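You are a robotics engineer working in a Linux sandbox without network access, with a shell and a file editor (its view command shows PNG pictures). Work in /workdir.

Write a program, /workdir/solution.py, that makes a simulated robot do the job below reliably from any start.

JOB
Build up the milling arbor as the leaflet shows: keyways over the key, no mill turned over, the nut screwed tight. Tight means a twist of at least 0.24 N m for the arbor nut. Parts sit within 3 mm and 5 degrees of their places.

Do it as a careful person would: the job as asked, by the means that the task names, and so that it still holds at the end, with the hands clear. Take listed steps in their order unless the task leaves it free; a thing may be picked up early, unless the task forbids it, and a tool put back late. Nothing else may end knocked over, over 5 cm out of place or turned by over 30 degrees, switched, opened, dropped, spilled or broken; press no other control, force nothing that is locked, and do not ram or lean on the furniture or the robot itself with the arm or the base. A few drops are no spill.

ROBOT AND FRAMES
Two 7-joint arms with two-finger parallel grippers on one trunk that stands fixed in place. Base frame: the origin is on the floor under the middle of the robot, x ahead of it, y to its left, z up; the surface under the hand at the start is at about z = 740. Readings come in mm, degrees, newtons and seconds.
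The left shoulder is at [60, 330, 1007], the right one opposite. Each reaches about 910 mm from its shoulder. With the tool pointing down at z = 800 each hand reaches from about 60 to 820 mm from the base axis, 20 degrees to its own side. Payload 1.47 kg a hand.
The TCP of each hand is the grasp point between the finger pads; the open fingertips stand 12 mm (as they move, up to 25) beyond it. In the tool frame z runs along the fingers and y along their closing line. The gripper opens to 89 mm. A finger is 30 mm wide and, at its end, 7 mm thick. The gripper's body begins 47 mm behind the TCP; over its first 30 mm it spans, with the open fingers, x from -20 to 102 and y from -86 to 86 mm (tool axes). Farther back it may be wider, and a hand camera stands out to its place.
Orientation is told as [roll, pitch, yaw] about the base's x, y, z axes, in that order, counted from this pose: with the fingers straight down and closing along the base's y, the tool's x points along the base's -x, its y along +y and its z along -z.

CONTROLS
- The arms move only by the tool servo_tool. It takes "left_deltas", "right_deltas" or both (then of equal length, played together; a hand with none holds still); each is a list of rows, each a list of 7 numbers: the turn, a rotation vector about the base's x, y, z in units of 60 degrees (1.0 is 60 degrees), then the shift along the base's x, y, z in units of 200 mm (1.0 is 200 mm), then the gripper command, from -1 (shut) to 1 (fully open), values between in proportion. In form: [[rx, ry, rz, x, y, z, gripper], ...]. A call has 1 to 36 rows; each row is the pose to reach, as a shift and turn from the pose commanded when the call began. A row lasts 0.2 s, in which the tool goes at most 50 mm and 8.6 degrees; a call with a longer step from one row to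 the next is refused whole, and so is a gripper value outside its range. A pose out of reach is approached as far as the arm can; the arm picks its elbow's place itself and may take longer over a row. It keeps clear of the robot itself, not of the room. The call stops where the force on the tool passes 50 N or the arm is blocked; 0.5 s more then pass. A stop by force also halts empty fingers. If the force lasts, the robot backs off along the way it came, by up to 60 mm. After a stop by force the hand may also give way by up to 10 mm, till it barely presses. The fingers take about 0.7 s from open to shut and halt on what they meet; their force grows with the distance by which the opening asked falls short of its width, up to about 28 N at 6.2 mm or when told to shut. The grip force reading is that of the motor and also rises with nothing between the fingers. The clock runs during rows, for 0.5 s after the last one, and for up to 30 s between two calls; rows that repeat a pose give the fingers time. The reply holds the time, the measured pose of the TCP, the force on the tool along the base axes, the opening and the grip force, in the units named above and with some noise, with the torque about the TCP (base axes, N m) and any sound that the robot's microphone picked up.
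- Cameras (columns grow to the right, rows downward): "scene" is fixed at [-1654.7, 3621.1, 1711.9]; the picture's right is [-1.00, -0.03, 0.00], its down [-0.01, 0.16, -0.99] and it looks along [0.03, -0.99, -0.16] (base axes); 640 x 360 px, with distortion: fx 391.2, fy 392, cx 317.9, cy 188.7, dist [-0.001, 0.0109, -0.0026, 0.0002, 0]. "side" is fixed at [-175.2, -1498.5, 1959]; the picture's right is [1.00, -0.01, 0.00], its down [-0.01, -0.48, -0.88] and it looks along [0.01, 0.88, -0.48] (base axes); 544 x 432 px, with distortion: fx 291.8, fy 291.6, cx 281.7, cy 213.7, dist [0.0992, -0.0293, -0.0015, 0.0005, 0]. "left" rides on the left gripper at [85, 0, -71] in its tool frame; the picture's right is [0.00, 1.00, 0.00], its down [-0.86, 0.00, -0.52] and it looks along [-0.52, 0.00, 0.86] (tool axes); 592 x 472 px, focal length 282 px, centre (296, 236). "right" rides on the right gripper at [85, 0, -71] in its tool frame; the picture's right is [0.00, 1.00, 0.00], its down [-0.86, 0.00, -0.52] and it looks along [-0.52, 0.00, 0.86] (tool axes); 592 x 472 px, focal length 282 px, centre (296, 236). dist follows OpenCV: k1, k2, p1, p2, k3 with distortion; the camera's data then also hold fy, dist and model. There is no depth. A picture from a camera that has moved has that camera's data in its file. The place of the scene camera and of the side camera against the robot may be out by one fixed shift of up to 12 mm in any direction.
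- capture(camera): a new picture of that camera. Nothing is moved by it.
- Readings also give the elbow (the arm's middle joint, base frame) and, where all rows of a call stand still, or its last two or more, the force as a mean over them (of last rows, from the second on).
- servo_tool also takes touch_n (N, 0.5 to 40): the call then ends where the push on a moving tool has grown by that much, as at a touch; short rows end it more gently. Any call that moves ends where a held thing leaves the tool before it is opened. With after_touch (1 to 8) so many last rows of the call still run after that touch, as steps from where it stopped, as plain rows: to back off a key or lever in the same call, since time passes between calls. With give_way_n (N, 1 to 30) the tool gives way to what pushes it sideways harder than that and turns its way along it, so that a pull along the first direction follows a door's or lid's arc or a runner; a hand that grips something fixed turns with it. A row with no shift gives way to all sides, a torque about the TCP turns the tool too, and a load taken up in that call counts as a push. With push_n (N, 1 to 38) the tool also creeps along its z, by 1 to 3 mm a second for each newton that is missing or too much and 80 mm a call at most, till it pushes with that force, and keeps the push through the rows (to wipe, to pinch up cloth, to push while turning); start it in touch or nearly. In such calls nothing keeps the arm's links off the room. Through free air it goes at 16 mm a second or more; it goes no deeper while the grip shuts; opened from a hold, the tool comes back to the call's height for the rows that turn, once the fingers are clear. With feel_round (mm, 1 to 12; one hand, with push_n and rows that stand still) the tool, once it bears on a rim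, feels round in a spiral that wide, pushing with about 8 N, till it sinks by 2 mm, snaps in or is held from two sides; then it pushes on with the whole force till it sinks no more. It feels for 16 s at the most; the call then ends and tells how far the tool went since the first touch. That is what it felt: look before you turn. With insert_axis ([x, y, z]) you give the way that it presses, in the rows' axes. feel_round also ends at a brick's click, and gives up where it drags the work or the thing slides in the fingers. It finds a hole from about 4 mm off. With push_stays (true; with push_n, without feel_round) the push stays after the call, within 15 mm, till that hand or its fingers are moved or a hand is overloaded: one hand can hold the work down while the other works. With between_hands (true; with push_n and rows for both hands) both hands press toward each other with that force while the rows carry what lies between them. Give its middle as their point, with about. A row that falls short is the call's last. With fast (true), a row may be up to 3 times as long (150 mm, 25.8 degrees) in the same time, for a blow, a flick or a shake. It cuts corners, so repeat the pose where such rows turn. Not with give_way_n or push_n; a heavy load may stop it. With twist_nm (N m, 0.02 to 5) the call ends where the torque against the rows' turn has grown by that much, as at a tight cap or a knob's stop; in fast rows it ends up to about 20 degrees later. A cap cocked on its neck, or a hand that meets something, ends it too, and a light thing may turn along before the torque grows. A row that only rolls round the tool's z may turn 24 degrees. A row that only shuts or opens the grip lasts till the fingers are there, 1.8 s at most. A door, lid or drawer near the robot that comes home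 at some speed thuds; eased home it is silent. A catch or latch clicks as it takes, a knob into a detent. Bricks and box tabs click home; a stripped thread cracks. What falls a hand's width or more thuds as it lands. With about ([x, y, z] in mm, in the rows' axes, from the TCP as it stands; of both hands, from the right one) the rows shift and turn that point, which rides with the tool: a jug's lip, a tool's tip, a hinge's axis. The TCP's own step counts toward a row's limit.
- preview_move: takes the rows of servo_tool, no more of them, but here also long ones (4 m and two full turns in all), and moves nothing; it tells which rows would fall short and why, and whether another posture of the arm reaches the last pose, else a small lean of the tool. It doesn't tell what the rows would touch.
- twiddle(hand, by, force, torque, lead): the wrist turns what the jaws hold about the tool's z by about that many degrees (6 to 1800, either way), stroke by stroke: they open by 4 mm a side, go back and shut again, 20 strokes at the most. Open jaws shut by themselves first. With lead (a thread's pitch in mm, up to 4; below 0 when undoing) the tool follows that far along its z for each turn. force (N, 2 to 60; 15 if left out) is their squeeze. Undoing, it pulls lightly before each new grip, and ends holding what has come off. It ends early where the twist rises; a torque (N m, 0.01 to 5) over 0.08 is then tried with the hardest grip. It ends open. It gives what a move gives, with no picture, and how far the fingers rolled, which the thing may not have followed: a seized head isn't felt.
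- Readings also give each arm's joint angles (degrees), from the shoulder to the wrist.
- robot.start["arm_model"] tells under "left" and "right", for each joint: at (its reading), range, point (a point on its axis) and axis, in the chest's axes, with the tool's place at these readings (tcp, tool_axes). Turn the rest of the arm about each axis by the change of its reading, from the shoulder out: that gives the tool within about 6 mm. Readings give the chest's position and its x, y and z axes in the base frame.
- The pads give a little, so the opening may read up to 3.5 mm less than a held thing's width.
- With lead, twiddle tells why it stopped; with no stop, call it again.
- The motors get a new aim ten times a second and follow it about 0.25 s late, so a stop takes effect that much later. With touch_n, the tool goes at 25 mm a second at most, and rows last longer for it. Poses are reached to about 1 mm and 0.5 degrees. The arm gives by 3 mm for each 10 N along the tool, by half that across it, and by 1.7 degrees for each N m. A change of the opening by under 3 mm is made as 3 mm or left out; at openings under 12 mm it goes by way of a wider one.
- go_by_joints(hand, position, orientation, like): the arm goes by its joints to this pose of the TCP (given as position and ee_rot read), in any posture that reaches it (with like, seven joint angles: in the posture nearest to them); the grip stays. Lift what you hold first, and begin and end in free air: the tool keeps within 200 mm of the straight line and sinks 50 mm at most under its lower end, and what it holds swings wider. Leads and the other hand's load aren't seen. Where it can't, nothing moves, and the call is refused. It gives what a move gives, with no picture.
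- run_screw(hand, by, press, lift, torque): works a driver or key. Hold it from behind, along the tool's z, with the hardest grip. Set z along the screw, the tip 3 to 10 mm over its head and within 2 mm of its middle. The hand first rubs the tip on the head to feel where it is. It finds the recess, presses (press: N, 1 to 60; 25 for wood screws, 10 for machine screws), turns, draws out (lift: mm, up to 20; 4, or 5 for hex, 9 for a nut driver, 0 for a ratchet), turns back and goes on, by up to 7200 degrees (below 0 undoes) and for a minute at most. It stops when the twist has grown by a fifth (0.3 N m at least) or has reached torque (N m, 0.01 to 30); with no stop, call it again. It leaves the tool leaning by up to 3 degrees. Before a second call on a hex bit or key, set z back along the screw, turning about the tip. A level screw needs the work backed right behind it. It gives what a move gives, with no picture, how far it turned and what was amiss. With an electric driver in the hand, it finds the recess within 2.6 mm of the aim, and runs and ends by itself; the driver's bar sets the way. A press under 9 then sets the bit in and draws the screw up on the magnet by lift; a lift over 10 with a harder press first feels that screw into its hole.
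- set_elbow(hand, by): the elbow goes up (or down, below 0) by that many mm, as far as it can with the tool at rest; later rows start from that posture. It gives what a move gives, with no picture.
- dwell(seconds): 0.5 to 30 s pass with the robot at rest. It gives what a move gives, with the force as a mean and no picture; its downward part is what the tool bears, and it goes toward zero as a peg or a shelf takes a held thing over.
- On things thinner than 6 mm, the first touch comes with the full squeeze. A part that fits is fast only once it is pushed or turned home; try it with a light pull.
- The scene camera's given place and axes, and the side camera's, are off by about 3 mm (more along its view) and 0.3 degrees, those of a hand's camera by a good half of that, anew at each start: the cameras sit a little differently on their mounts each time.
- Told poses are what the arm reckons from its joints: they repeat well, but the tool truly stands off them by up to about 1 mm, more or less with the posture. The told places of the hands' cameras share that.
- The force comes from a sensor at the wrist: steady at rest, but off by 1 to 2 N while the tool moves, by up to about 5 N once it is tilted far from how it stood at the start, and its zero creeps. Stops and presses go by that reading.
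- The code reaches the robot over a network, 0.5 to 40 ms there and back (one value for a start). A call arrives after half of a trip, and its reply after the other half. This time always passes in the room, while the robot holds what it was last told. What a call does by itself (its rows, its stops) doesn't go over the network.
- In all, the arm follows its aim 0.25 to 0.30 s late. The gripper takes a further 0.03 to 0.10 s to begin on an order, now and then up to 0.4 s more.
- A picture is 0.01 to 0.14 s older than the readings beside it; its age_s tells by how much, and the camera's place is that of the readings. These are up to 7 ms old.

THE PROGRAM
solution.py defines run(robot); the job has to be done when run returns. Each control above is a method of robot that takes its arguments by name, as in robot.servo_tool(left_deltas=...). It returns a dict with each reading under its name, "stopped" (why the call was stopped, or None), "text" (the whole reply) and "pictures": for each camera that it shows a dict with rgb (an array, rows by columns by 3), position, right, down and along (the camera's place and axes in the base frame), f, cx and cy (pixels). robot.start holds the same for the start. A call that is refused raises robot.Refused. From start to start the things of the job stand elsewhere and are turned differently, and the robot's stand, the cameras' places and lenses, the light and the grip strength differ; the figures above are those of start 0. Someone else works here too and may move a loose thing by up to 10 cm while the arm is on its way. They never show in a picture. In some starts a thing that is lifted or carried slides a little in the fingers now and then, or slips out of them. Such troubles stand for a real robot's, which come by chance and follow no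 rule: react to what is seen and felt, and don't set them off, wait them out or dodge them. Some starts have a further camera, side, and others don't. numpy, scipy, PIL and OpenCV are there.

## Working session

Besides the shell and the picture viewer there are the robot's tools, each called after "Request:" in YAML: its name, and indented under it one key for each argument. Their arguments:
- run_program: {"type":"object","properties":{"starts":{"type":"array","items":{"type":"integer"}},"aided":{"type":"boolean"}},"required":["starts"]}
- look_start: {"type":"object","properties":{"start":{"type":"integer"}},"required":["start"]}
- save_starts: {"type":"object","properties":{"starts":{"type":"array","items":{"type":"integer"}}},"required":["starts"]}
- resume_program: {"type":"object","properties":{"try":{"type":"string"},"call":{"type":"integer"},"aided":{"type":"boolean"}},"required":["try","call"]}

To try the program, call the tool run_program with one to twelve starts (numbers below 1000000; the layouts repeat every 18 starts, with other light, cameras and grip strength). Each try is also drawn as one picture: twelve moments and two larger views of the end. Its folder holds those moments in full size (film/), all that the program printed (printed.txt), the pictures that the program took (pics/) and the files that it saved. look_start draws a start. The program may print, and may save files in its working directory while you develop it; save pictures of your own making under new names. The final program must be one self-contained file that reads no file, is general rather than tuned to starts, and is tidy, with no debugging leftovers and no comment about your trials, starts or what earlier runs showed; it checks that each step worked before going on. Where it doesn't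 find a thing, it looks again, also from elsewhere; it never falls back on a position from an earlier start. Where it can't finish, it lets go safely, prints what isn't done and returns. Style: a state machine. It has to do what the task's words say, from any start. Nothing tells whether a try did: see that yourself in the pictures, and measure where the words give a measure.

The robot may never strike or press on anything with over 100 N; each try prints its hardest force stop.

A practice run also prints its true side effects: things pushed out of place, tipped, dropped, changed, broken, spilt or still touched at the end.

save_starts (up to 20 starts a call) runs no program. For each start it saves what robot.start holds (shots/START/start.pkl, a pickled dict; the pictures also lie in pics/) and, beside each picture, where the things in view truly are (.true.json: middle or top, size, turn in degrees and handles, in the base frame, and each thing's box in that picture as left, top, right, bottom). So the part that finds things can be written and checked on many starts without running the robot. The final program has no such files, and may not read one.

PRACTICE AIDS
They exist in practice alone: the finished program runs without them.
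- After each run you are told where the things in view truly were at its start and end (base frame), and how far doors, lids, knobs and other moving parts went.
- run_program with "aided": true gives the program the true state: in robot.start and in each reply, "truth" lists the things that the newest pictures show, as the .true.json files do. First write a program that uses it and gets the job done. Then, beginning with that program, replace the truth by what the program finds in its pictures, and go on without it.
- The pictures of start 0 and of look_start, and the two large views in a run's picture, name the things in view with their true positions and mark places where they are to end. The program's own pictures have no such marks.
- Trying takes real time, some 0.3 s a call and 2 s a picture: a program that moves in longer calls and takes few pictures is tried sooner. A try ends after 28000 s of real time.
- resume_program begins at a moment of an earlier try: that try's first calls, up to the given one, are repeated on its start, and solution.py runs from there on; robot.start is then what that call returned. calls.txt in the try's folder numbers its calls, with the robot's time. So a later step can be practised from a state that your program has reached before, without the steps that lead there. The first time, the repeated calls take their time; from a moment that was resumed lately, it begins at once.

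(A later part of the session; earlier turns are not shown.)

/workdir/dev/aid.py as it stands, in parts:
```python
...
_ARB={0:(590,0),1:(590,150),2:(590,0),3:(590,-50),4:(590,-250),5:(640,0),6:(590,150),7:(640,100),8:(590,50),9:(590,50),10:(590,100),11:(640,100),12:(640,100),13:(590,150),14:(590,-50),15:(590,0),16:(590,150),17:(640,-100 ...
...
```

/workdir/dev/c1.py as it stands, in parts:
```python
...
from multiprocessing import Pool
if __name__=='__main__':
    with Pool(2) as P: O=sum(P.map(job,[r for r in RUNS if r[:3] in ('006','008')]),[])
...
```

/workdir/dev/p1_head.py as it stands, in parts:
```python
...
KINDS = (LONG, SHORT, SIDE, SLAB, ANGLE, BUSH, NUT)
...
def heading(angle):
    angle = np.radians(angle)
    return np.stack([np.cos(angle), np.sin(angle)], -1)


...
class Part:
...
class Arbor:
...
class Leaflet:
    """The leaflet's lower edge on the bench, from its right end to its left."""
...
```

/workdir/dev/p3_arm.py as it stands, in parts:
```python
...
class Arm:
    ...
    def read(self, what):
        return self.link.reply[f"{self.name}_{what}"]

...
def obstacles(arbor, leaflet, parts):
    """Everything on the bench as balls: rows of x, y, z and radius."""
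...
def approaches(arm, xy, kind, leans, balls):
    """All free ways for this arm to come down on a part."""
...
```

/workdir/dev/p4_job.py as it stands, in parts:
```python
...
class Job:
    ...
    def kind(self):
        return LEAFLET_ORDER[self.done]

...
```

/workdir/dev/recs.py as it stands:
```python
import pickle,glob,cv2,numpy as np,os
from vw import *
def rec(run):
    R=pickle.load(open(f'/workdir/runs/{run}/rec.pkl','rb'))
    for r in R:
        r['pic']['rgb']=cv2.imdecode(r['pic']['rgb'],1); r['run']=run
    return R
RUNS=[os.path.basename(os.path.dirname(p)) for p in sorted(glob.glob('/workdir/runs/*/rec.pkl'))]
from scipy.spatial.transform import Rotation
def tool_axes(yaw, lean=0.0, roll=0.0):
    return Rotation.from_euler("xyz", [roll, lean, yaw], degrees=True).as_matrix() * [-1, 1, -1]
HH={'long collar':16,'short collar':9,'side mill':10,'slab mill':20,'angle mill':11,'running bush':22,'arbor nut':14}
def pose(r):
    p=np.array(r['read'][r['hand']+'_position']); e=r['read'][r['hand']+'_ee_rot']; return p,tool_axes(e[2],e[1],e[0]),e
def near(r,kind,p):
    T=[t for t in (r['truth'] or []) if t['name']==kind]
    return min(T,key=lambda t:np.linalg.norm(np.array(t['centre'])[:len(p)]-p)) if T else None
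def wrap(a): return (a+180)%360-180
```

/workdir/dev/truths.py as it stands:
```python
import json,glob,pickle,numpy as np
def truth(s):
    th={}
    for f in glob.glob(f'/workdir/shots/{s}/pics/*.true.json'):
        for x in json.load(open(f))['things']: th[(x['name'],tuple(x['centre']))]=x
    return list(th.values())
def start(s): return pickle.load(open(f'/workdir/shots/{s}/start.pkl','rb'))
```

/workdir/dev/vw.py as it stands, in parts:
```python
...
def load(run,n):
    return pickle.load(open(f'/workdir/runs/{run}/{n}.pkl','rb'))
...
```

```bash
cd /workdir; grep -n -i twiddle runs/008_start2/calls.txt | cut -c1-120; sed -n '358,361p' runs/008_start2/calls.txt | cut -c1-100; cat > solution.py <<'E'
import numpy as np
def run(robot):
    def truth():
        T=robot.capture(camera='left')['truth']
        return [(t['name'][:5],t['centre'][2],t['yaw']) for t in sorted(T,key=lambda t:t['centre'][2]) if t['centre'][2]>870 and t['name']!='leaflet']
    def tw(**k):
        r=robot.twiddle(hand='left',force=15,lead=1.5,**k); print(k,[l for l in r['text'].split('\n') if l.startswith(('fingers','stro','stop'))],r['left_position'],r['left_ee_rot']); print(truth())
    print(truth())
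    tw(by=1000,torque=0.32)
    r=robot.servo_tool(left_deltas=[[0,0,0,0,0,0,-1]]*4); print(r['left_wrist_torque'],r['left_ee_rot'])
    for d in (-1,)*7+(1,)*14:
        r=robot.servo_tool(left_deltas=[[0,0,d*1.0/60,0,0,0,-1]]*3); print(d,r['left_wrist_torque'][2],r['left_ee_rot'][2],end=' | ')
    print(truth())
E
```

```text
356:356 626.7 s twiddle
358:358 678.6 s twiddle
360:360 729.5 s twiddle
362:362 761.1 s twiddle
358 678.6 s twiddle
359 679.7 s servo_tool
360 729.5 s twiddle
361 732.6 s servo_tool
```

Request:
resume_program:
  try: "008_start2"
  call: 359
  aided: true

```text
start 2: the program ran to its end; ended at 753 s after 26 calls; force stops 0; side effects: ga nut is still touched; picture: runs/010_start2/film.png
truly, at the start (base frame, mm): long collar middle [707.0, 312.0, 748.0], turned 37.0 degrees; side mill middle [714.0, -60.0, 745.0], turned 100.0 degrees; short collar middle [482.0, 69.0, 744.0], turned -128.0 degrees; slab mill middle [449.0, -3.0, 750.0], turned 52.0 degrees; short collar middle [386.0, 48.0, 744.0], turned 143.0 degrees; side mill middle [694.0, -401.0, 745.0], turned -85.0 degrees; long collar middle [714.0, 126.0, 748.0], turned 0.0 degrees; angle mill middle [516.0, -120.0, 745.0], turned -150.0 degrees; short collar middle [780.0, 256.0, 744.0], turned -17.0 degrees; running bush middle [545.0, -411.0, 751.0], turned -23.0 degrees; long collar middle [489.0, 352.0, 748.0], turned 96.0 degrees; arbor nut middle [622.0, 186.0, 747.0], turned -147.0 degrees
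truly, at the end (base frame, mm): side mill middle [590.0, 0.0, 855.0], turned -88.0 degrees; slab mill middle [590.0, 0.0, 831.0], turned -88.0 degrees; side mill middle [590.0, 0.0, 807.0], turned -91.0 degrees; angle mill middle [590.0, 0.0, 881.0], turned -87.0 degrees; running bush middle [590.0, 0.0, 907.0], turned -85.0 degrees; long collar middle [590.0, 0.0, 926.0], turned -85.0 degrees; arbor nut middle [590.0, 0.0, 941.0], turned -66.0 degrees; leaflet middle [877.0, -76.0, 873.0], turned -91.0 degrees
[('angle', 881.0, -90.0), ('short', 891.0, -91.0), ('runni', 907.0, -90.0), ('long ', 926.0, -90.0), ('arbor', 943.0, -178.0)]
{'by': 1000, 'torque': 0.32} ['fingers rolled: 609.0', 'strokes: 6', 'stopped: the twist at the wrist rose to the torque asked for'] [590.3, -0.1, 958.9] [0.2, -0.4, 116.8]
[('angle', 881.0, -91.0), ('short', 891.0, -91.0), ('runni', 907.0, -90.0), ('long ', 926.0, -90.0), ('arbor', 941.0, -73.0)]
[0.24, -0.13, -0.08] [0.2, -0.4, 116.7]
-1 0.13 116.3 | -1 0.17 115.3 | -1 0.14 114.2 | -1 0.19 113.4 | -1 0.14 112.4 | -1 0.17 111.3 | -1 0.19 110.5 | 1 -0.08 110.9 | 1 -0.13 111.8 | 1 -0.11 112.7 | 1 -0.23 113.6 | 1 -0.06 114.6 | 1 -0.14 115.8 | 1 -0.08 116.8 | 1 -0.13 117.6 | 1 -0.12 118.7 | 1 -0.12 119.5 | 1 -0.12 120.7 | 1 -0.11 121.6 | 1 -0.14 122.8 | 1 -0.09 123.7 | [('angle', 881.0, -87.0), ('short', 891.0, -87.0), ('runni', 907.0, -85.0), ('long ', 926.0, -85.0), ('arbor', 941.0, -66.0)]
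```

```bash
cd /workdir/dev; cat > r1.py <<'E'
from recs import *
from truths import *
import sys
for f in ('p1_head','p3_arm'): exec(open(f+'.py').read())
exec(open('aid.py').read().split('\n')[2])
K={k.name:k for k in KINDS}
class L: pass
def world(s):
    l=L(); l.reply=start(s); arms=[Arm(l,'left'),Arm(l,'right')]
    th={(t['name'],tuple(t['centre'])):t for t in truth(s)}
    for run in RUNS:
        if int(run.split('start')[1])%18==s and run[:3] in('008','009'):
            for r in pickle.load(open(f'/workdir/runs/{run}/rec.pkl','rb'))[:6]:
                if r['tag']=='survey':
                    for t in r['truth']:
                        if all(t['name']!=n or np.linalg.norm(np.subtract(c,t['centre']))>5 for n,c in th): th[(t['name'],tuple(t['centre']))]=t
    th=th.values(); A=np.array(_ARB[s],float)
    lf=[t for t in th if t['name']=='leaflet']
    lf=lf[0] if lf else {'centre':[A[0]+290,A[1]],'yaw':-90}
    c=np.array(lf['centre'][:2])-100*heading(lf['yaw']+90); a=heading(lf['yaw']+180)
    return arms,Arbor(A,180.),Leaflet(c-a*210,c+a*210),[Part(K[t['name']],np.array(t['centre'][:2])) for t in th if t['name'] in K]
if __name__=='__main__':
  for s in range(18):
    arms,ar,lf,P=world(s); out=[]
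    for p in P:
        B=obstacles(ar,lf,[q for q in P if q is not p])
        for leans in ([0],[-4,4,-8,8],[-12,12,-16,16],[-20,20,-24,24],[28,-28,32,36]):
            W=[w for a in arms for w in approaches(a,p.xy,p.kind,leans,B)]
            if W: break
        if leans!=[0]:
            w=min(W,key=lambda w:w.cost) if W else None
            out.append((p.kind.name[:5],*p.xy.astype(int).tolist(),len(W),w and (w.arm.name[0],int(w.yaw),w.lean,int(w.cost))))
    print(s,len(P),ar.xy,((lf.left+lf.right)/2).round(),out)
E
python r1.py
```

```text
0 12 [590.   0.] [781.  -9.] [('short', 723, 7, 3, ('l', 140, 8, 31))]
1 12 [590. 150.] [772. 226.] [('side ', 723, 64, 7, ('l', 0, -4, 14))]
2 12 [590.   0.] [777. -74.] [('short', 780, 256, 36, ('l', -180, 4, 8))]
3 12 [590. -50.] [778. -63.] []
4 12 [ 590. -250.] [ 790. -174.] []
5 12 [640.   0.] [838.  77.] [('short', 757, 94, 12, ('l', 130, 8, 16)), ('side ', 734, -82, 41, ('r', 140, 4, 8))]
6 12 [590. 150.] [762. 147.] []
7 12 [640. 100.] [829. 152.] [('side ', 769, 55, 2, ('l', -160, 16, 68)), ('short', 788, 439, 12, ('l', -180, 8, 16)), ('runni', 759, -91, 8, ('r', 170, 8, 19))]
8 12 [590.  50.] [784. 107.] [('slab ', 729, 30, 3, ('l', 150, 8, 38))]
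9 12 [590.  50.] [749. 161.] []
10 12 [590. 100.] [769. 139.] [('runni', 770, -149, 3, ('r', 60, -8, 26))]
11 12 [640. 100.] [830. 100.] [('side ', 766, -61, 18, ('r', 0, -12, 28))]
12 12 [640. 100.] [830. 100.] [('slab ', 709, -7, 41, ('r', -180, 4, 11))]
13 12 [590. 150.] [780. 150.] []
14 12 [590. -50.] [780. -50.] []
15 12 [590.   0.] [780.   0.] [('arbor', 728, 63, 4, ('l', 0, -4, 17))]
16 12 [590. 150.] [780. 150.] [('short', 752, 246, 1, ('l', -180, 24, 84)), ('angle', 749, 132, 0, None)]
17 12 [ 640. -100.] [838. -65.] [('short', 790, -47, 4, ('r', -120, 24, 89)), ('short', 704, -38, 2, ('r', -130, 4, 43))]
```

```bash
cd /workdir/dev && ls -la && cat p1_head.py p2a.py
```

```text
total 152
drwxr-xr-x 2 agent agent  4096 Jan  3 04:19 .
drwxr-xr-x 8 agent agent  4096 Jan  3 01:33 ..
-rw-r--r-- 1 agent agent  2456 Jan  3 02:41 aid.py
-rw-r--r-- 1 agent agent  1243 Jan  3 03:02 avg.py
-rw-r--r-- 1 agent agent  1436 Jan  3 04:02 c1.py
-rw-r--r-- 1 agent agent  1135 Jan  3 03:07 collect.py
-rw-r--r-- 1 agent agent  1292 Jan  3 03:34 g1.py
-rw-r--r-- 1 agent agent   842 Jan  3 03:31 g2.py
-rw-r--r-- 1 agent agent  1785 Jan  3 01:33 lib0.py
-rw-r--r-- 1 agent agent  2955 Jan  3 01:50 lib1.py
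-rw-r--r-- 1 agent agent  3042 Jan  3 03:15 p1_head.py
-rw-r--r-- 1 agent agent  4638 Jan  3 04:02 p2a.py
-rw-r--r-- 1 agent agent  2877 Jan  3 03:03 p2b.py
-rw-r--r-- 1 agent agent  6652 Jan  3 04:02 p2c.py
-rw-r--r-- 1 agent agent  3450 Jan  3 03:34 p2d.py
-rw-r--r-- 1 agent agent  2066 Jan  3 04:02 p2e.py
-rw-r--r-- 1 agent agent 10930 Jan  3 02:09 p3_arm.py
-rw-r--r-- 1 agent agent  9701 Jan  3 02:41 p4_job.py
-rw-r--r-- 1 agent agent  1711 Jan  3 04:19 r1.py
-rw-r--r-- 1 agent agent   969 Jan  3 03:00 recs.py
-rw-r--r-- 1 agent agent   628 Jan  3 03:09 s1.py
-rw-r--r-- 1 agent agent  1686 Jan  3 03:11 s2.py
-rw-r--r-- 1 agent agent  1326 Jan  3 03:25 s3.py
-rw-r--r-- 1 agent agent  1109 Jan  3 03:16 s4.py
-rw-r--r-- 1 agent agent  2293 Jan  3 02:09 shim.py
-rw-r--r-- 1 agent agent  1636 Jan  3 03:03 t1.py
-rw-r--r-- 1 agent agent  1840 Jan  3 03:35 t2.py
-rw-r--r-- 1 agent agent   714 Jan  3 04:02 t3.py
-rw-r--r-- 1 agent agent   314 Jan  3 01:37 truths.py
-rw-r--r-- 1 agent agent   930 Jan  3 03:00 v1.py
-rw-r--r-- 1 agent agent  1024 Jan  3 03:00 v2.py
-rw-r--r-- 1 agent agent  1226 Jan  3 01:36 vw.py
"""Build up the milling arbor: collars, mills and bush in the leaflet's order, then the nut.

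Lengths are in mm, angles in degrees and forces in N, in the robot's base frame unless said otherwise.
The job is run by the state machine `Job`; each state returns the next one.
"""
from dataclasses import dataclass, field

import cv2
import numpy as np
from scipy import ndimage, optimize
from scipy.spatial.transform import Rotation


# ---------------------------------------------------------------- the kit

@dataclass(frozen=True)
class Kind:
    name: str
    diameter: float
    height: float
    face: float                 # radius of the upper face
    bore: float = 8.3           # radius
    teeth: int = 0
    first_tooth: float = 0.0    # angle from the keyway to a tooth's edge on the upper face


LONG = Kind("long collar", 27, 16, 13.4)
SHORT = Kind("short collar", 27, 9, 13.4)
SIDE = Kind("side mill", 52, 10, 26.0, teeth=12, first_tooth=1.0)
SLAB = Kind("slab mill", 42, 20, 21.0, teeth=8, first_tooth=29.7)
ANGLE = Kind("angle mill", 48, 11, 17.1, teeth=14, first_tooth=14.1)
BUSH = Kind("running bush", 36, 22, 17.9)
NUT = Kind("arbor nut", 32, 14, 15.3, bore=7.1)
KINDS = (LONG, SHORT, SIDE, SLAB, ANGLE, BUSH, NUT)
LEAFLET_ORDER = (LONG, SIDE, SHORT, SLAB, SHORT, SIDE, LONG, ANGLE, SHORT, BUSH, LONG, NUT)

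BENCH = 740.0
PLATE_TOP = BENCH + 10
PLATE_HALF = np.array([35.0, 62.0])     # along the key's direction, across it
FIRST_SEAT = BENCH + 46
KEY_TOP = BENCH + 148
SHOULDER = BENCH + 192
TIP = BENCH + 204.7
LEAFLET_SLOPE = 63.0
LEAFLET_WIDTH = 420.0
KIT_SPREAD = 600.0                      # things farther from the arbor belong to another job
TRAVEL_Z = TIP + 85


# ---------------------------------------------------------------- geometry

UP = np.array([0.0, 0.0, 1.0])


def wrap(angle):
    return (angle + 180.0) % 360.0 - 180.0


def heading(angle):
    angle = np.radians(angle)
    return np.stack([np.cos(angle), np.sin(angle)], -1)


def bearing(vector):
    return np.degrees(np.arctan2(vector[1], vector[0]))


def at(xy, z):
    xy = np.asarray(xy, float)[..., :2]
    return np.concatenate([xy, np.broadcast_to(np.asarray(z, float)[..., None], xy.shape[:-1] + (1,))], -1)


def tool_axes(yaw, lean=0.0, roll=0.0):
    return Rotation.from_euler("xyz", [roll, lean, yaw], degrees=True).as_matrix() * [-1, 1, -1]


def fingertip(opening):
    """How far the fingertips stand beyond the TCP; the fingers swing on links of 55 mm."""
    return np.sqrt(55.0 ** 2 - (opening / 2 - 9.0) ** 2) - 30.0


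@dataclass
class Part:
    kind: Kind
    xy: np.ndarray
    keyway: float = None        # bearing of the keyway, once seen from near
    score: float = 0.0


@dataclass
class Arbor:
    xy: np.ndarray
    key: float                  # bearing of the key


@dataclass
class Leaflet:
    """The leaflet's lower edge on the bench, from its right end to its left."""
    right: np.ndarray
    left: np.ndarray

    @property
    def back(self):
        return heading(bearing(self.left - self.right) - 90)


# ---------------------------------------------------------------- pictures

TO_TINT = np.array([[1 / 3, 1, 0.5], [1 / 3, -1, 0.5], [1 / 3, 0, -1]], np.float32)
CLEAR_ROWS = 262                # the fingers never show above this row of a picture


class Tint:
    """How much lighter, redder and yellower than the bench's wood things are, as logarithms."""

    def __init__(self, values):
        self.light, self.red, self.yellow = np.moveaxis(values, -1, 0)
        self.grey = (self.yellow < -0.1) & (self.yellow > -0.42)

    def coloured_like(self, kind):
        if kind is SHORT:
            return self.yellow < -0.38
        if kind is BUSH:
            return (self.red > 0.12) & (self.red > 0.35 * self.yellow)
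        if kind in (SIDE, NUT):
            glare = (self.light > 0.5) & (self.red < 0.1)
            return (self.yellow > 0.2) & (self.red < 0.3 * self.yellow) | glare
        if kind is SLAB:
            return self.grey & (self.light > -0.5)
        black = (self.light < -1) & (self.yellow < 0.05)
        return self.grey & (self.light < (-0.05 if kind is LONG else -0.15)) | black


class View:
    """A picture of a hand's camera, read at points of the base frame."""

    def __init__(self, picture, shift=0.0):
        self.origin = np.array(picture["position"], float) + shift
        self.axes = np.array([picture["right"], picture["down"], picture["along"]], float)
        self.focal = picture["f"]
        self.middle = np.array([picture["cx"], picture["cy"]]) - 0.5
        self.tone = cv2.GaussianBlur(np.log(np.asarray(picture["rgb"], np.float32) + 8), (0, 0), 0.6)
        tints = self.tone[:CLEAR_ROWS:4, ::4].reshape(-1, 3) @ TO_TINT
        self.wood = np.median(tints[tints[:, 2] > np.percentile(tints[:, 2], 85) - 0.16], 0)

    def pixels(self, points):
        local = (points - self.origin) @ self.axes.T
        return self.middle + self.focal * local[..., :2] / np.maximum(local[..., 2:], 1)

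    def colours(self, points):
        """The logarithms of red, green and blue at these points."""
        pixels = self.pixels(points).astype(np.float32)
        flat = pixels.reshape(-1, 2)
        sheet = np.resize(flat, (len(flat) // 1000 + 1, 1000, 2))
        colours = cv2.remap(self.tone, sheet, None, cv2.INTER_LINEAR, borderMode=cv2.BORDER_REPLICATE)
        return colours.reshape(-1, 3)[:len(flat)].reshape(pixels.shape[:-1] + (3,))

    def share_like(self, kind, points):
        """The share of the points, along the last axis, that have this kind's colour."""
        return Tint(self.colours(points) @ TO_TINT - self.wood).coloured_like(kind).mean(-1)

    def shows(self, points):
        """Which points lie in the part of the picture that the fingers never hide."""
        column, row = np.moveaxis(self.pixels(points), -1, 0)
        return (column > 1) & (column < self.tone.shape[1] - 2) & (row > 1) & (row < CLEAR_ROWS)

    def edge(self, points, normals):
        """How plainly each piece of an outline shows; the axis before the last runs along the piece."""
        reach = 0.9 * np.linalg.norm(points.reshape(-1, 3)[0] - self.origin) / self.focal
        step = self.colours(points + reach * normals) - self.colours(points - reach * normals)
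        return np.sqrt(np.linalg.norm(step.mean(-2), axis=-1) + 0.03)


def circle(radius, pieces=24, start=0.0, sweep=360.0):
    """An outline about the origin: points and normals, three to a piece."""
    angles = start + sweep * (np.arange(3 * pieces) + 0.5).reshape(-1, 3) / (3 * pieces)
    return at(radius * heading(angles), 0), at(heading(angles), 0)


def line(start, end, pieces=1):
    start, end = np.array(start, float), np.array(end, float)
    shares = (np.arange(3 * pieces) + 0.5).reshape(-1, 3, 1) / (3 * pieces)
    points = at(start + shares * (end - start), 0)
    return points, np.broadcast_to(at(heading(bearing(end - start) + 90), 0), points.shape)


def joined(*outlines):
    return tuple(np.concatenate(arrays) for arrays in zip(*outlines))


def turned(outline, angle):
    cos, sin = heading(angle)
    return tuple(array @ np.array([[cos, sin, 0], [-sin, cos, 0], [0, 0, 1]]) for array in outline)


def square_grid(reach, step):
    ticks = np.arange(-reach, reach + step / 2, step)
    return np.stack(np.meshgrid(ticks, ticks, indexing="ij"), -1)


def climb(score, start, steps):
    """The nearest peak of a score."""
    start = np.array(start, float)
    simplex = np.vstack([start, start + np.diag(steps)])
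    options = {"initial_simplex": simplex, "xatol": 0.02, "fatol": 1e-4}
    return optimize.minimize(lambda x: -score(x), start, method="Nelder-Mead", options=options).x
```

```bash
cd /workdir/dev && cat p2b.py p2c.py
```

```text
# ---------------------------------------------------------------- a part from near

KEYWAY = joined(line((8.4, -2.4), (10.4, -2.4)), line((10.4, -2.4), (10.4, 2.4), 2), line((10.4, 2.4), (8.4, 2.4)))


def rim(kind, hand=1):
    """The outer edge of the upper face, with the keyway along x; hand = -1 mirrors the teeth."""
    if not kind.teeth:
        return circle(kind.face)
    pitch = 360 / kind.teeth
    shares = np.array([-0.03, 0.0, 0.2, 0.55, 0.82])
    radii = kind.face * np.array([0.83, 1.0, 1.0, 0.925, 0.83])
    corners = radii[:, None] * heading(hand * (kind.first_tooth + pitch * shares))
    tooth = joined(*(line(a, b) for a, b in zip(corners, corners[1:])))
    return joined(*(turned(tooth, pitch * n) for n in range(kind.teeth)))


@dataclass
class Face:
    """The upper face of a part as a picture shows it."""
    xy: np.ndarray
    scale: float                # apparent size at the assumed height
    keyway: float
    plainness: float            # of its outline
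    lead: float                 # of the keyway over the next best place for it


def find_face(view, kind, near, reach, keyway=None, scale=1.0):
    """Fit the upper face of a part that lies within `reach` of the point `near`."""
    bore = circle(kind.bore)
    round_edges = bore if kind.teeth else joined(bore, rim(kind))
    spots = near + at(square_grid(reach, 0.6), 0)
    coarse = view.edge(spots[:, :, None, None] + scale * round_edges[0], round_edges[1]).mean(-1)
    peaks = coarse == ndimage.maximum_filter(coarse, 5)
    starts = spots[peaks][np.argsort(-coarse[peaks])[:3]]
    return max((settle_face(view, kind, start, keyway, scale) for start in starts), key=lambda face: face.plainness)


def settle_face(view, kind, start, keyway, scale):
    def seen(outline, x, y, size, angle=0.0):
        points, normals = turned(outline, angle)
        return view.edge([x, y, start[2]] + size * points, normals).mean()

    bore, outer = circle(kind.bore, 22, 18, 324), rim(kind)
    edges = circle(kind.bore) if kind.teeth else joined(circle(kind.bore), outer)
    x, y, size = climb(lambda v: seen(edges, *v) - 20 * (v[2] - scale) ** 2, [*start[:2], scale], [0.4, 0.4, 0.02])
    if kind is NUT:
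        return Face(np.array([x, y]), size, 0.0, seen(edges, x, y, size), np.inf)
    angles = np.arange(0.0, 360, 3) if keyway is None else keyway + np.arange(-30.0, 31, 3)
    scores = np.array([seen(KEYWAY, x, y, size, angle) + bool(kind.teeth) * seen(outer, x, y, size, angle)
                       for angle in angles])
    angle = angles[scores.argmax()]
    lead = scores.max() - scores[np.abs(wrap(angles - angle)) > 20].max()

    def whole(v):
        return 0.4 * seen(bore, *v) + 0.4 * seen(outer, *v) + 0.2 * seen(KEYWAY, *v)

    fit = climb(whole, [x, y, size, angle], [0.3, 0.3, 0.015, 2.0])
    return Face(fit[:2], fit[2], wrap(fit[3]), whole(fit), lead)


# ---------------------------------------------------------------- the bench from above

CELL = 1.5
GRID = np.stack(np.meshgrid(np.arange(260.0, 950, CELL), np.arange(-800.0, 800, CELL), indexing="ij"), -1)


class Chart(Tint):
    """A view laid flat on the bench, its tints taken against the wood around each cell."""

    def __init__(self, view):
        points = at(GRID, BENCH + 8)
        self.origin, self.seen = view.origin, view.shows(points)
        tint, wood = cv2.GaussianBlur(view.colours(points) @ TO_TINT, (0, 0), 0.7), view.wood
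        for _ in range(2):
            self.wood = self.seen & np.all(np.abs(tint - wood) < [0.7, 0.08, 0.12], -1)
            plain = self.wood.astype(np.float32)
            weight = cv2.blur(plain, (61, 61))[..., None]
            wood = (cv2.blur(tint * plain[..., None], (61, 61)) + 0.01 * wood) / (weight + 0.01)
        super().__init__(tint - wood)

    def behind(self, xy, radius, top):
        """The cells that an upright cylinder on the bench covers."""
        ray = self.origin[:2] - GRID
        highest = (top - BENCH - 8) / (self.origin[2] - BENCH - 8)
        share = np.clip(((xy - GRID) * ray).sum(-1) / ((ray * ray).sum(-1) + 1e-6), 0, highest)
        return np.linalg.norm(GRID + share[..., None] * ray - xy, axis=-1) < radius

    def beside(self, leaflet):
        """The cells that are seen and that the leaflet does not cover."""
        if leaflet is None:
            return self.seen
        run, rise = heading(LEAFLET_SLOPE)
        middle = at((leaflet.left + leaflet.right) / 2, BENCH + 8)
        normal = at(-rise * leaflet.back, run)
        ray = at(GRID, BENCH + 8) - self.origin
        share = (middle - self.origin) @ normal / np.minimum(ray @ normal, -1e-6)
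        across = (self.origin + share[..., None] * ray - middle)[..., :2] @ heading(bearing(leaflet.back) + 90)
        return self.seen & ~(((GRID - middle[:2]) @ leaflet.back > -3) & (np.abs(across) < LEAFLET_WIDTH / 2 + 8))


def in_box(points, angle, half):
    return (np.abs(points @ heading(angle)) < half[0]) & (np.abs(points @ heading(angle + 90)) < half[1])


class Cover:
    """How much of each cell's surroundings is marked, over all the charts that show it."""

    def __init__(self, marks, seens):
        count = np.sum(seens, 0, dtype=np.float32)
        marked = np.sum(np.logical_and(marks, seens), 0, dtype=np.float32)
        self.sheets = np.dstack([marked / np.maximum(count, 1), np.minimum(count, 1)])

    def under(self, stencil):
        stencil = (stencil / stencil.sum()).astype(np.float32)
        spread = cv2.filter2D(self.sheets, -1, stencil, borderType=cv2.BORDER_CONSTANT)
        return spread[..., 0] / np.maximum(spread[..., 1], 0.6)


def best_placing(scores_at, angles):
    """The highest score, with its place and angle."""
    def placing(angle):
        scores = scores_at(angle)
        return scores.max(), GRID.reshape(-1, 2)[scores.argmax()].copy(), angle

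    rough = max(map(placing, angles), key=lambda found: found[0])
    step = angles[1] - angles[0]
    return max(map(placing, rough[2] + np.linspace(-0.5, 0.5, 7) * step), key=lambda found: found[0])


def find_leaflet(charts):
    seens = [chart.seen for chart in charts]
    paper = Cover([chart.grey & (chart.light > -0.1) for chart in charts], seens)
    wood = Cover([chart.wood for chart in charts], seens)
    cells, half = square_grid(LEAFLET_WIDTH / 2 + 12, CELL), (7, LEAFLET_WIDTH / 2)

    def scores_at(angle):
        offset = 7 * heading(angle)
        return paper.under(in_box(cells - offset, angle, half)) * wood.under(in_box(cells + offset, angle, half))

    score, xy, angle = best_placing(scores_at, np.arange(-24.0, 25, 3))
    along = LEAFLET_WIDTH / 2 * heading(angle + 90)
    find_leaflet.score = score
    return Leaflet(xy - along, xy + along) if score > 0.3 else None


def find_plate(charts, leaflet):
    """The arbor, roughly, and with its key on either side of the plate."""
    seens = [chart.beside(leaflet) for chart in charts]
    grey, wood = Cover([chart.grey for chart in charts], seens), Cover([chart.wood for chart in charts], seens)
    cells = square_grid(90, CELL)

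    def scores_at(angle):
        plate = in_box(cells, angle, PLATE_HALF)
        return grey.under(plate) * wood.under(in_box(cells, angle, PLATE_HALF + 12) & ~plate)

    score, xy, angle = best_placing(scores_at, np.arange(90.0, 270, 10))
    find_plate.score = score
    return Arbor(xy, angle) if score > 0.45 else None


def likeness(charts, arbor, leaflet, stack_top, kinds):
    """For each kind, how well each cell of the bench matches its colour and size."""
    seens = [chart.beside(leaflet) & ~chart.behind(arbor.xy, 29, stack_top) & ~chart.behind(arbor.xy, 12, TIP)
             for chart in charts]
    plate = in_box(GRID - arbor.xy, arbor.key, PLATE_HALF + 4)
    ground = Cover([chart.wood | plate for chart in charts], seens)
    about = np.linalg.norm(GRID - arbor.xy, axis=-1) < KIT_SPREAD
    radii = np.linalg.norm(square_grid(36, CELL), axis=-1)
    scores = {}
    for kind in kinds:
        radius = kind.diameter / 2
        body, around = (radii > 8) & (radii < radius - 1), (radii > radius + 2) & (radii < radius + 7)
        colour = Cover([chart.coloured_like(kind) for chart in charts],
                       [seen & ~plate if kind in (LONG, SLAB, ANGLE) else seen for seen in seens])
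        on_bench = ground.under((radii > radius + 5) & (radii < radius + 10)) > 0.35
        scores[kind] = (colour.under(body) - colour.under(around)) * (about & on_bench)
    return scores


def find_parts(charts, arbor, leaflet, stack_top, wanted):
    """The parts of the wanted kinds that lie on the bench."""
    scores = likeness(charts, arbor, leaflet, stack_top, set(wanted))
    best, spots = np.max(list(scores.values()), 0), []
    while best.max() > 0.25 and len(spots) < 2 * len(wanted):
        cell = np.unravel_index(best.argmax(), best.shape)
        distance = np.linalg.norm(GRID - GRID[cell], axis=-1)
        spots.append(distance < 7)
        best[distance < 11 + max(scores, key=lambda kind: scores[kind][cell]).diameter / 2] = 0
    fits = np.array([[scores[kind][spot].max() for spot in spots] for kind in wanted])
    parts = []
    for row, column in zip(*optimize.linear_sum_assignment(np.where(fits > 0.25, fits, 0), maximize=True)):
        if fits[row, column] > 0.25:
            kind, spot = wanted[row], spots[column]
            parts.append(Part(kind, GRID[spot][scores[kind][spot].argmax()], score=fits[row, column]))
    find_parts.left = {'n': len(spots), 'rest': np.sort(fits.max(0))[::-1][12:].round(2)}
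    return parts
```

```bash
cd /workdir/dev && cat p2d.py p2e.py p3_arm.py
```

```text
# ---------------------------------------------------------------- the arbor from near

def plate_outline():
    corners = PLATE_HALF * np.array([[1, 1], [-1, 1], [-1, -1], [1, -1], [1, 1]])
    return joined(*(line(0.9 * a + 0.1 * b, 0.1 * a + 0.9 * b, 6) for a, b in zip(corners, corners[1:])))


def square_up(view, arbor):
    """The arbor's place and turn from the edges of its plate."""
    outline = plate_outline()

    def seen(v):
        points, normals = turned(outline, v[2])
        return view.edge(at(v[:2], PLATE_TOP) + points, normals).mean()

    starts = [[*(arbor.xy + offset), arbor.key + turn]
              for offset in square_grid(9, 1.5).reshape(-1, 2) for turn in (-2, 0, 2)]
    fit = climb(seen, max(starts, key=seen), [0.7, 0.7, 0.7])
    return Arbor(fit[:2], fit[2])


def tip_outline(view, xy):
    """The flat of the arbor's tip and, seen from aside, the flanks of thread and shaft."""
    points, normals = circle(5.8, 12)
    outlines = [(points + TIP * UP, normals)]
    toward = view.origin[:2] - xy
    if np.linalg.norm(toward) > 50:
        for radius, low, high, pieces in ((6.9, SHOULDER + 5, TIP - 1.5, 2), (7.95, KEY_TOP + 6, SHOULDER - 2, 4)):
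            heights = np.linspace(low, high, 3 * pieces).reshape(-1, 3, 1) * UP
            for side in (-90, 90):
                normal = at(heading(bearing(toward) + side), 0)
                outlines.append((heights + radius * normal, np.broadcast_to(normal, heights.shape)))
    return joined(*outlines)


def gauge_tip(sights, near):
    """The arbor's axis, the camera's error in the tool's axes and the plainness of the fit.

    Each sight is a view with the tool's axes; they are taken from round about the tip and from above it.
    """
    outlines = [tip_outline(view, near) for view, _ in sights]
    places, errors = square_grid(7, 0.5).reshape(-1, 2), square_grid(9, 0.5).reshape(-1, 2)

    def rough(depth):
        spots, total = at(near + square_grid(20, 0.5), depth), 0
        for (view, axes), (points, normals) in zip(sights, outlines):
            scores = view.edge(spots[:, :, None, None] + points, normals).mean(-1)
            cells = np.rint((places[:, None] - errors @ axes[:2, :2].T + 20) / 0.5).astype(int)
            total = total + scores[cells[..., 0], cells[..., 1]]
        place, error = np.unravel_index(total.argmax(), total.shape)
        return [*(near + places[place]), *errors[error], depth]

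    def seen(v):
        return np.mean([view.edge(at(v[:2], 0) - axes @ v[2:] + points, normals).mean()
                        for (view, axes), (points, normals) in zip(sights, outlines)])

    fit = max((climb(seen, rough(depth), [0.3] * 5) for depth in (-7.5, -4.5, -1.5, 1.5, 4.5)), key=seen)
    return fit[:2], fit[2:], seen(fit)


def key_darkness(views, xy, angle):
    """How much darker than the shaft beside it the strip is where a key with this bearing would be."""
    view = max(views, key=lambda view: (view.origin[:2] - xy) @ heading(angle))
    heights = np.linspace(KEY_TOP - 60, KEY_TOP - 12, 25)

    def lightness(radius, turn):
        return view.colours(at(np.tile(xy + radius * heading(angle + turn), (len(heights), 1)), heights)).mean()

    facing = wrap(bearing(view.origin[:2] - xy) - angle)
    beside = lightness(8, facing - np.sign(facing) * -25) if abs(facing) > 15 else (lightness(8, 40) + lightness(8, -40)) / 2
    return beside - min(lightness(9.5, turn) for turn in (-8, 0, 8))


def threaded_outline(view, kind, xy, top, key):
    """Rim, bore and keyway of a part on the arbor, turned to the key, without the pieces that the shaft hides."""
    outlines = []
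    for points, normals in (turned(outline, key) for outline in (rim(kind), circle(kind.bore, 22, 18, 324), KEYWAY)):
        middles = points[:, 1, :2]
        ray = view.origin[:2] - xy - middles
        share = np.clip(-(middles * ray).sum(1) / (ray * ray).sum(1), 0, max(TIP - top, 0) / (view.origin[2] - top))
        free = np.linalg.norm(middles + share[:, None] * ray, axis=1) > 8.1
        outlines.append((points[free], normals[free]))
    return outlines


def height_on_arbor(view, kind, xy, key, seat):
    """How far above its seat a part of this kind shows best on the arbor, and how plainly."""
    sideways = heading(bearing(view.origin[:2] - xy) + 90)
    outer, _, _ = threaded_outline(view, kind, xy, seat + kind.height, key)
    offsets = at(np.arange(-1.5, 1.6, 0.5)[:, None] * sideways + xy, 0)[:, None, None]

    def seen(lift):
        turns = np.arange(-4, 4.1, 2) if lift < 6 else np.arange(0, 360 / kind.teeth, 2) if kind.teeth else [0]
        return max(view.edge(offsets + (seat + lift + kind.height) * UP + points, normals).mean(-1).max()
                   for points, normals in (turned(outer, turn) for turn in turns))

    lifts = np.arange(-4, TIP - seat + 1, 0.75)
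    scores = np.array([seen(lift) for lift in lifts])
    col = view.share_like(kind, at(xy, seat) + lifts[:, None, None] * UP + skin(kind, bearing(view.origin[:2] - xy)))
    return lifts, scores*(0.25+col), col


def skin(kind, facing):
    """Points on the half of a part that faces this way, from the middle of its lower face."""
    ways = heading(facing + np.linspace(-110, 110, 12))
    outer = kind.face * (0.8 if kind.teeth else 0.92)
    rings = [(radius, kind.height) for radius in np.linspace(min(11, outer - 1), outer, 3)]
    rings.append((0.43 * kind.diameter, 0.3 * kind.height))
    return np.concatenate([at(radius * ways, height) for radius, height in rings])

# ---------------------------------------------------------------- the arms

class Stuck(Exception):
    """A move did not get where it was meant to go."""


class Link:
    """The robot and its latest readings."""

    def __init__(self, robot):
        self.robot = robot
        self.reply = robot.start

    def call(self, control, **arguments):
        try:
            self.reply = getattr(self.robot, control)(**arguments)
        except self.robot.Refused as refusal:
            raise Stuck(f"{control} was refused: {refusal}") from refusal
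        return self.reply


class Arm:
    UPPER, FORE, WRIST_OUT, WRIST_UP = 297.7, 351.2, 76.0, 247.0
    STRETCH = 638.0             # greatest distance from shoulder to wrist that is used
    ROLL_LIMIT = 160.0          # of the last joint
    OPEN = 88.9

    def __init__(self, link, name):
        self.link, self.name = link, name
        self.side = 1 if name == "left" else -1
        chest = np.array(link.reply["chest position"], float)
        self.shoulder = chest + link.reply["arm_model"][name]["point"][0]
        self.jaws = 1.0
        self.camera_shift = np.zeros(3)     # the camera's error, in the tool's axes
        self.arbor_xy = None                # where this arm finds the arbor's axis
        self.parked = False

    def read(self, what):
        return self.link.reply[f"{self.name}_{what}"]

    @property
    def position(self):
        return np.array(self.read("position"), float)

    @property
    def axes(self):
        roll, lean, yaw = self.read("ee_rot")
        return tool_axes(yaw, lean, roll)

    @property
    def yaw(self):
        return self.read("ee_rot")[2]

    @property
    def lean(self):
        return self.read("ee_rot")[1]

    @property
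    def opening(self):
        return self.read("gripper_width")

    @property
    def force(self):
        return np.array(self.read("force"), float)

    def wrist(self, position, axes):
        along = axes[:, 2]
        flange = position - self.WRIST_UP * along
        out = flange - self.shoulder
        out -= along * (out @ along)
        return flange - self.WRIST_OUT * out / np.linalg.norm(out)

    def reaches(self, position, axes):
        return 230 < np.linalg.norm(self.wrist(position, axes) - self.shoulder) < self.STRETCH

    def last_joint(self, xy, yaw):
        return wrap(self.side * (yaw - bearing(xy[:2] - self.shoulder[:2])) - 180)

    def posture(self, position, yaw, lean):
        """Joint angles for this pose with the elbow straight up, clear of everything on the bench."""
        axes = tool_axes(yaw, lean)
        arm = self.wrist(position, axes) - self.shoulder
        span = min(np.linalg.norm(arm), self.UPPER + self.FORE - 1)
        lift = np.arccos((self.UPPER ** 2 + span ** 2 - self.FORE ** 2) / (2 * self.UPPER * span))
        bend = np.arccos((span ** 2 - self.UPPER ** 2 - self.FORE ** 2) / (2 * self.UPPER * self.FORE))
        second = 79.8 - np.degrees(np.arcsin(arm[2] / span) + lift)
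        fourth = 23.0 + np.degrees(bend)
        outward = np.degrees(np.arcsin(axes[:2, 2] @ heading(bearing(arm))))
        return [-self.side * bearing(arm), second, 0.0, fourth, 0.0, 180 - second - fourth - outward,
                self.last_joint(position, yaw)]

    def travel(self, position, yaw, lean=0.0):
        """Go by the joints to a pose high over the bench."""
        self.parked = False
        self.link.call("go_by_joints", hand=self.name, position=[float(v) for v in position],
                       orientation=[0.0, float(lean), float(wrap(yaw))],
                       like=[float(v) for v in self.posture(position, yaw, lean)])
        if np.linalg.norm(self.position - position) > 6:
            raise Stuck(f"the {self.name} hand did not get to {np.round(position)}")

    def play(self, rows, **limits):
        self.parked = False
        rows = [[float(v) for v in row] for row in rows]
        return self.link.call("servo_tool", **{f"{self.name}_deltas": rows}, **limits)["stopped"]

    def glide(self, position, yaw=None, lean=None, step=35.0, **limits):
        """Go in a straight line, turning the way that the last joint allows. Tells whether it got there."""
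        position = np.asarray(position, float)
        lean = self.lean if lean is None else lean
        turn = 0.0
        if yaw is not None:
            turn = wrap(yaw - self.yaw)
            swing = wrap(bearing(position - self.shoulder) - bearing(self.position - self.shoulder))
            joint = self.read("joint angles")[6] + self.side * (turn - swing)
            if abs(turn) > 10:
                turn += self.side * 360 * np.round((self.last_joint(position, yaw) - joint) / 360)
        while True:
            start, axes, yaw_now, lean_now = self.position, self.axes, self.yaw, self.lean
            count = int(max(np.linalg.norm(position - start) / step, np.hypot(turn, lean - lean_now) / 7.5)) + 1
            now = min(count, 34 if abs(turn) < 160 else int(count * 160 / abs(turn)), 34)
            rows = []
            for share in np.arange(1, now + 1) / count:
                goal = tool_axes(yaw_now + share * turn, lean_now + share * (lean - lean_now))
                spin = Rotation.from_matrix(goal @ axes.T).as_rotvec(degrees=True)
                rows.append([*spin / 60, *(position - start) * share / 200, self.jaws])
            if self.play(rows + rows[-1:] * (2 if now == count else 0), **limits):
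                return False
            if now == count:
                return np.linalg.norm(self.position - position) < 5
            turn -= turn * now / count + wrap(self.yaw - yaw_now - turn * now / count)

    def go(self, position, yaw=None, lean=None, **options):
        if not self.glide(position, yaw, lean, **options):
            raise Stuck(f"the {self.name} hand did not get to {np.round(position)}")

    def shift(self, by, turn=0.0, step=3.0, **limits):
        """Add a small shift and a turn about the vertical to the commanded pose. Tells whether it ran through."""
        by = np.asarray(by, float)
        count = min(int(max(np.linalg.norm(by) / step, abs(turn) / 4)) + 1, 34)
        rows = [[0, 0, turn * share / 60, *by * share / 200, self.jaws] for share in np.arange(1, count + 1) / count]
        return not self.play(rows + rows[-1:] * 2, **limits)

    def set_jaws(self, opening):
        self.jaws = float(np.clip(2 * opening / self.OPEN - 1, -1, 1))
        self.play([[0, 0, 0, 0, 0, 0, self.jaws]] * 3)

    def rise(self):
        """Go up to the travelling height, drawing in as far as the arm needs to."""
        if self.position[2] < TRAVEL_Z - 10:
            self.go(self.entry(self.position, self.axes))

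    def entry(self, position, axes):
        """The nearest place within reach at travelling height."""
        point = at(position, TRAVEL_Z)
        inward = at(heading(bearing(self.shoulder - point)), 0)
        while np.linalg.norm(self.wrist(point, axes) - self.shoulder) > self.STRETCH - 5:
            point = point + 4 * inward
        return point

    def park(self):
        if not self.parked:
            self.rise()
            self.travel(self.shoulder + [320, self.side * 130, 90], self.side * 100)
            self.parked = True

    def look(self):
        picture = self.link.robot.capture(camera=self.name)["pictures"][self.name]
        return View(picture, self.axes @ self.camera_shift)


# ---------------------------------------------------------------- planning

def hand_boxes(opening):
    """Fingers, knuckles, body and camera as boxes in the tool's frame: lower and upper corners."""
    finger, knuckle = opening / 2 + 12, 57 + opening / 3
    lower = [[-16, -finger, -20], [-18, -knuckle, -70], [-42, -56, -215], [30, -18, -125]]
    upper = [[16, finger, 25], [18, knuckle, -15], [42, 56, -45], [114, 18, -60]]
    return np.array(lower, float), np.array(upper, float)


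def obstacles(arbor, leaflet, parts):
    """Everything on the bench as balls: rows of x, y, z and radius."""
    balls = [[*arbor.xy, z, 28 if z < KEY_TOP + 30 else 17] for z in np.arange(BENCH + 20, TIP - 5, 12)]
    along, across = heading(arbor.key), heading(arbor.key + 90)
    for a in np.linspace(-1, 1, 5):
        for b in np.linspace(-1, 1, 9):
            spot = arbor.xy + a * (PLATE_HALF[0] - 7) * along + b * (PLATE_HALF[1] - 7) * across
            balls.append([*spot, PLATE_TOP, 9])
    for part in parts:
        balls.append([*part.xy, BENCH + part.kind.height / 2, part.kind.diameter / 2])
    if leaflet is not None:
        run, rise = heading(LEAFLET_SLOPE)
        for foot in np.linspace(leaflet.right, leaflet.left, 22):
            for up in np.arange(0, 310, 18):
                balls.append([*(foot + (up * run + 8) * leaflet.back), BENCH + up * rise, 14])
    return np.array(balls)


def clearance(arm, position, axes, opening, balls):
    lower, upper = hand_boxes(opening)
    local = ((balls[:, :3] - position) @ axes)[:, None]
    to_hand = np.linalg.norm(np.maximum(np.maximum(lower - local, local - upper), 0), axis=2).min(1)
    to_wrist = np.linalg.norm(balls[:, :3] - arm.wrist(position, axes), axis=1) - 45
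    return (np.minimum(to_hand, to_wrist) - balls[:, 3]).min()


@dataclass
class Approach:
    """A way for a hand to come down on a spot of the bench."""
    arm: Arm
    yaw: float
    lean: float
    cost: float = 0.0
    hover: np.ndarray = field(default=None, repr=False)
    entry: np.ndarray = field(default=None, repr=False)


HOVER = 38.0


def ready_opening(kind):
    return kind.diameter + 14


def grasp_point(xy, kind, yaw, lean):
    """The TCP's place when the ready fingers touch the bench beside the part; a leaning hand uses its low corner."""
    axes = tool_axes(yaw, lean)
    tips = axes[:, 2] * fingertip(ready_opening(kind))
    corner = axes[:, 0] * np.sign(-axes[2, 0])
    return at(xy - tips[:2] - min(abs(lean), 7) * corner[:2], BENCH - tips[2] - 15 * corner[2])


def approaches(arm, xy, kind, leans, balls):
    """All free ways for this arm to come down on a part."""
    opening = ready_opening(kind)
    near = balls[np.linalg.norm(balls[:, :2] - xy, axis=1) < 300]
    for lean in leans:
        for yaw in np.arange(-180.0, 180.0, 10.0):
            axes = tool_axes(yaw, lean)
            point = grasp_point(xy, kind, yaw, lean)
            hover = point + HOVER * UP
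            joint = abs(arm.last_joint(point, yaw))
            if joint > arm.ROLL_LIMIT or not (arm.reaches(point, axes) and arm.reaches(hover, axes)):
                continue
            entry = arm.entry(hover, axes)
            way = [point, *np.linspace(hover, entry, 7)]
            room = min(clearance(arm, spot, axes, opening, near) for spot in way) if len(near) else np.inf
            if room > 3:
                cost = 2 * abs(lean) + max(25 - room, 0) + 3 * max(10 - room, 0) + max(joint - 120, 0) / 8
                yield Approach(arm, yaw, lean, cost, hover, entry)
```

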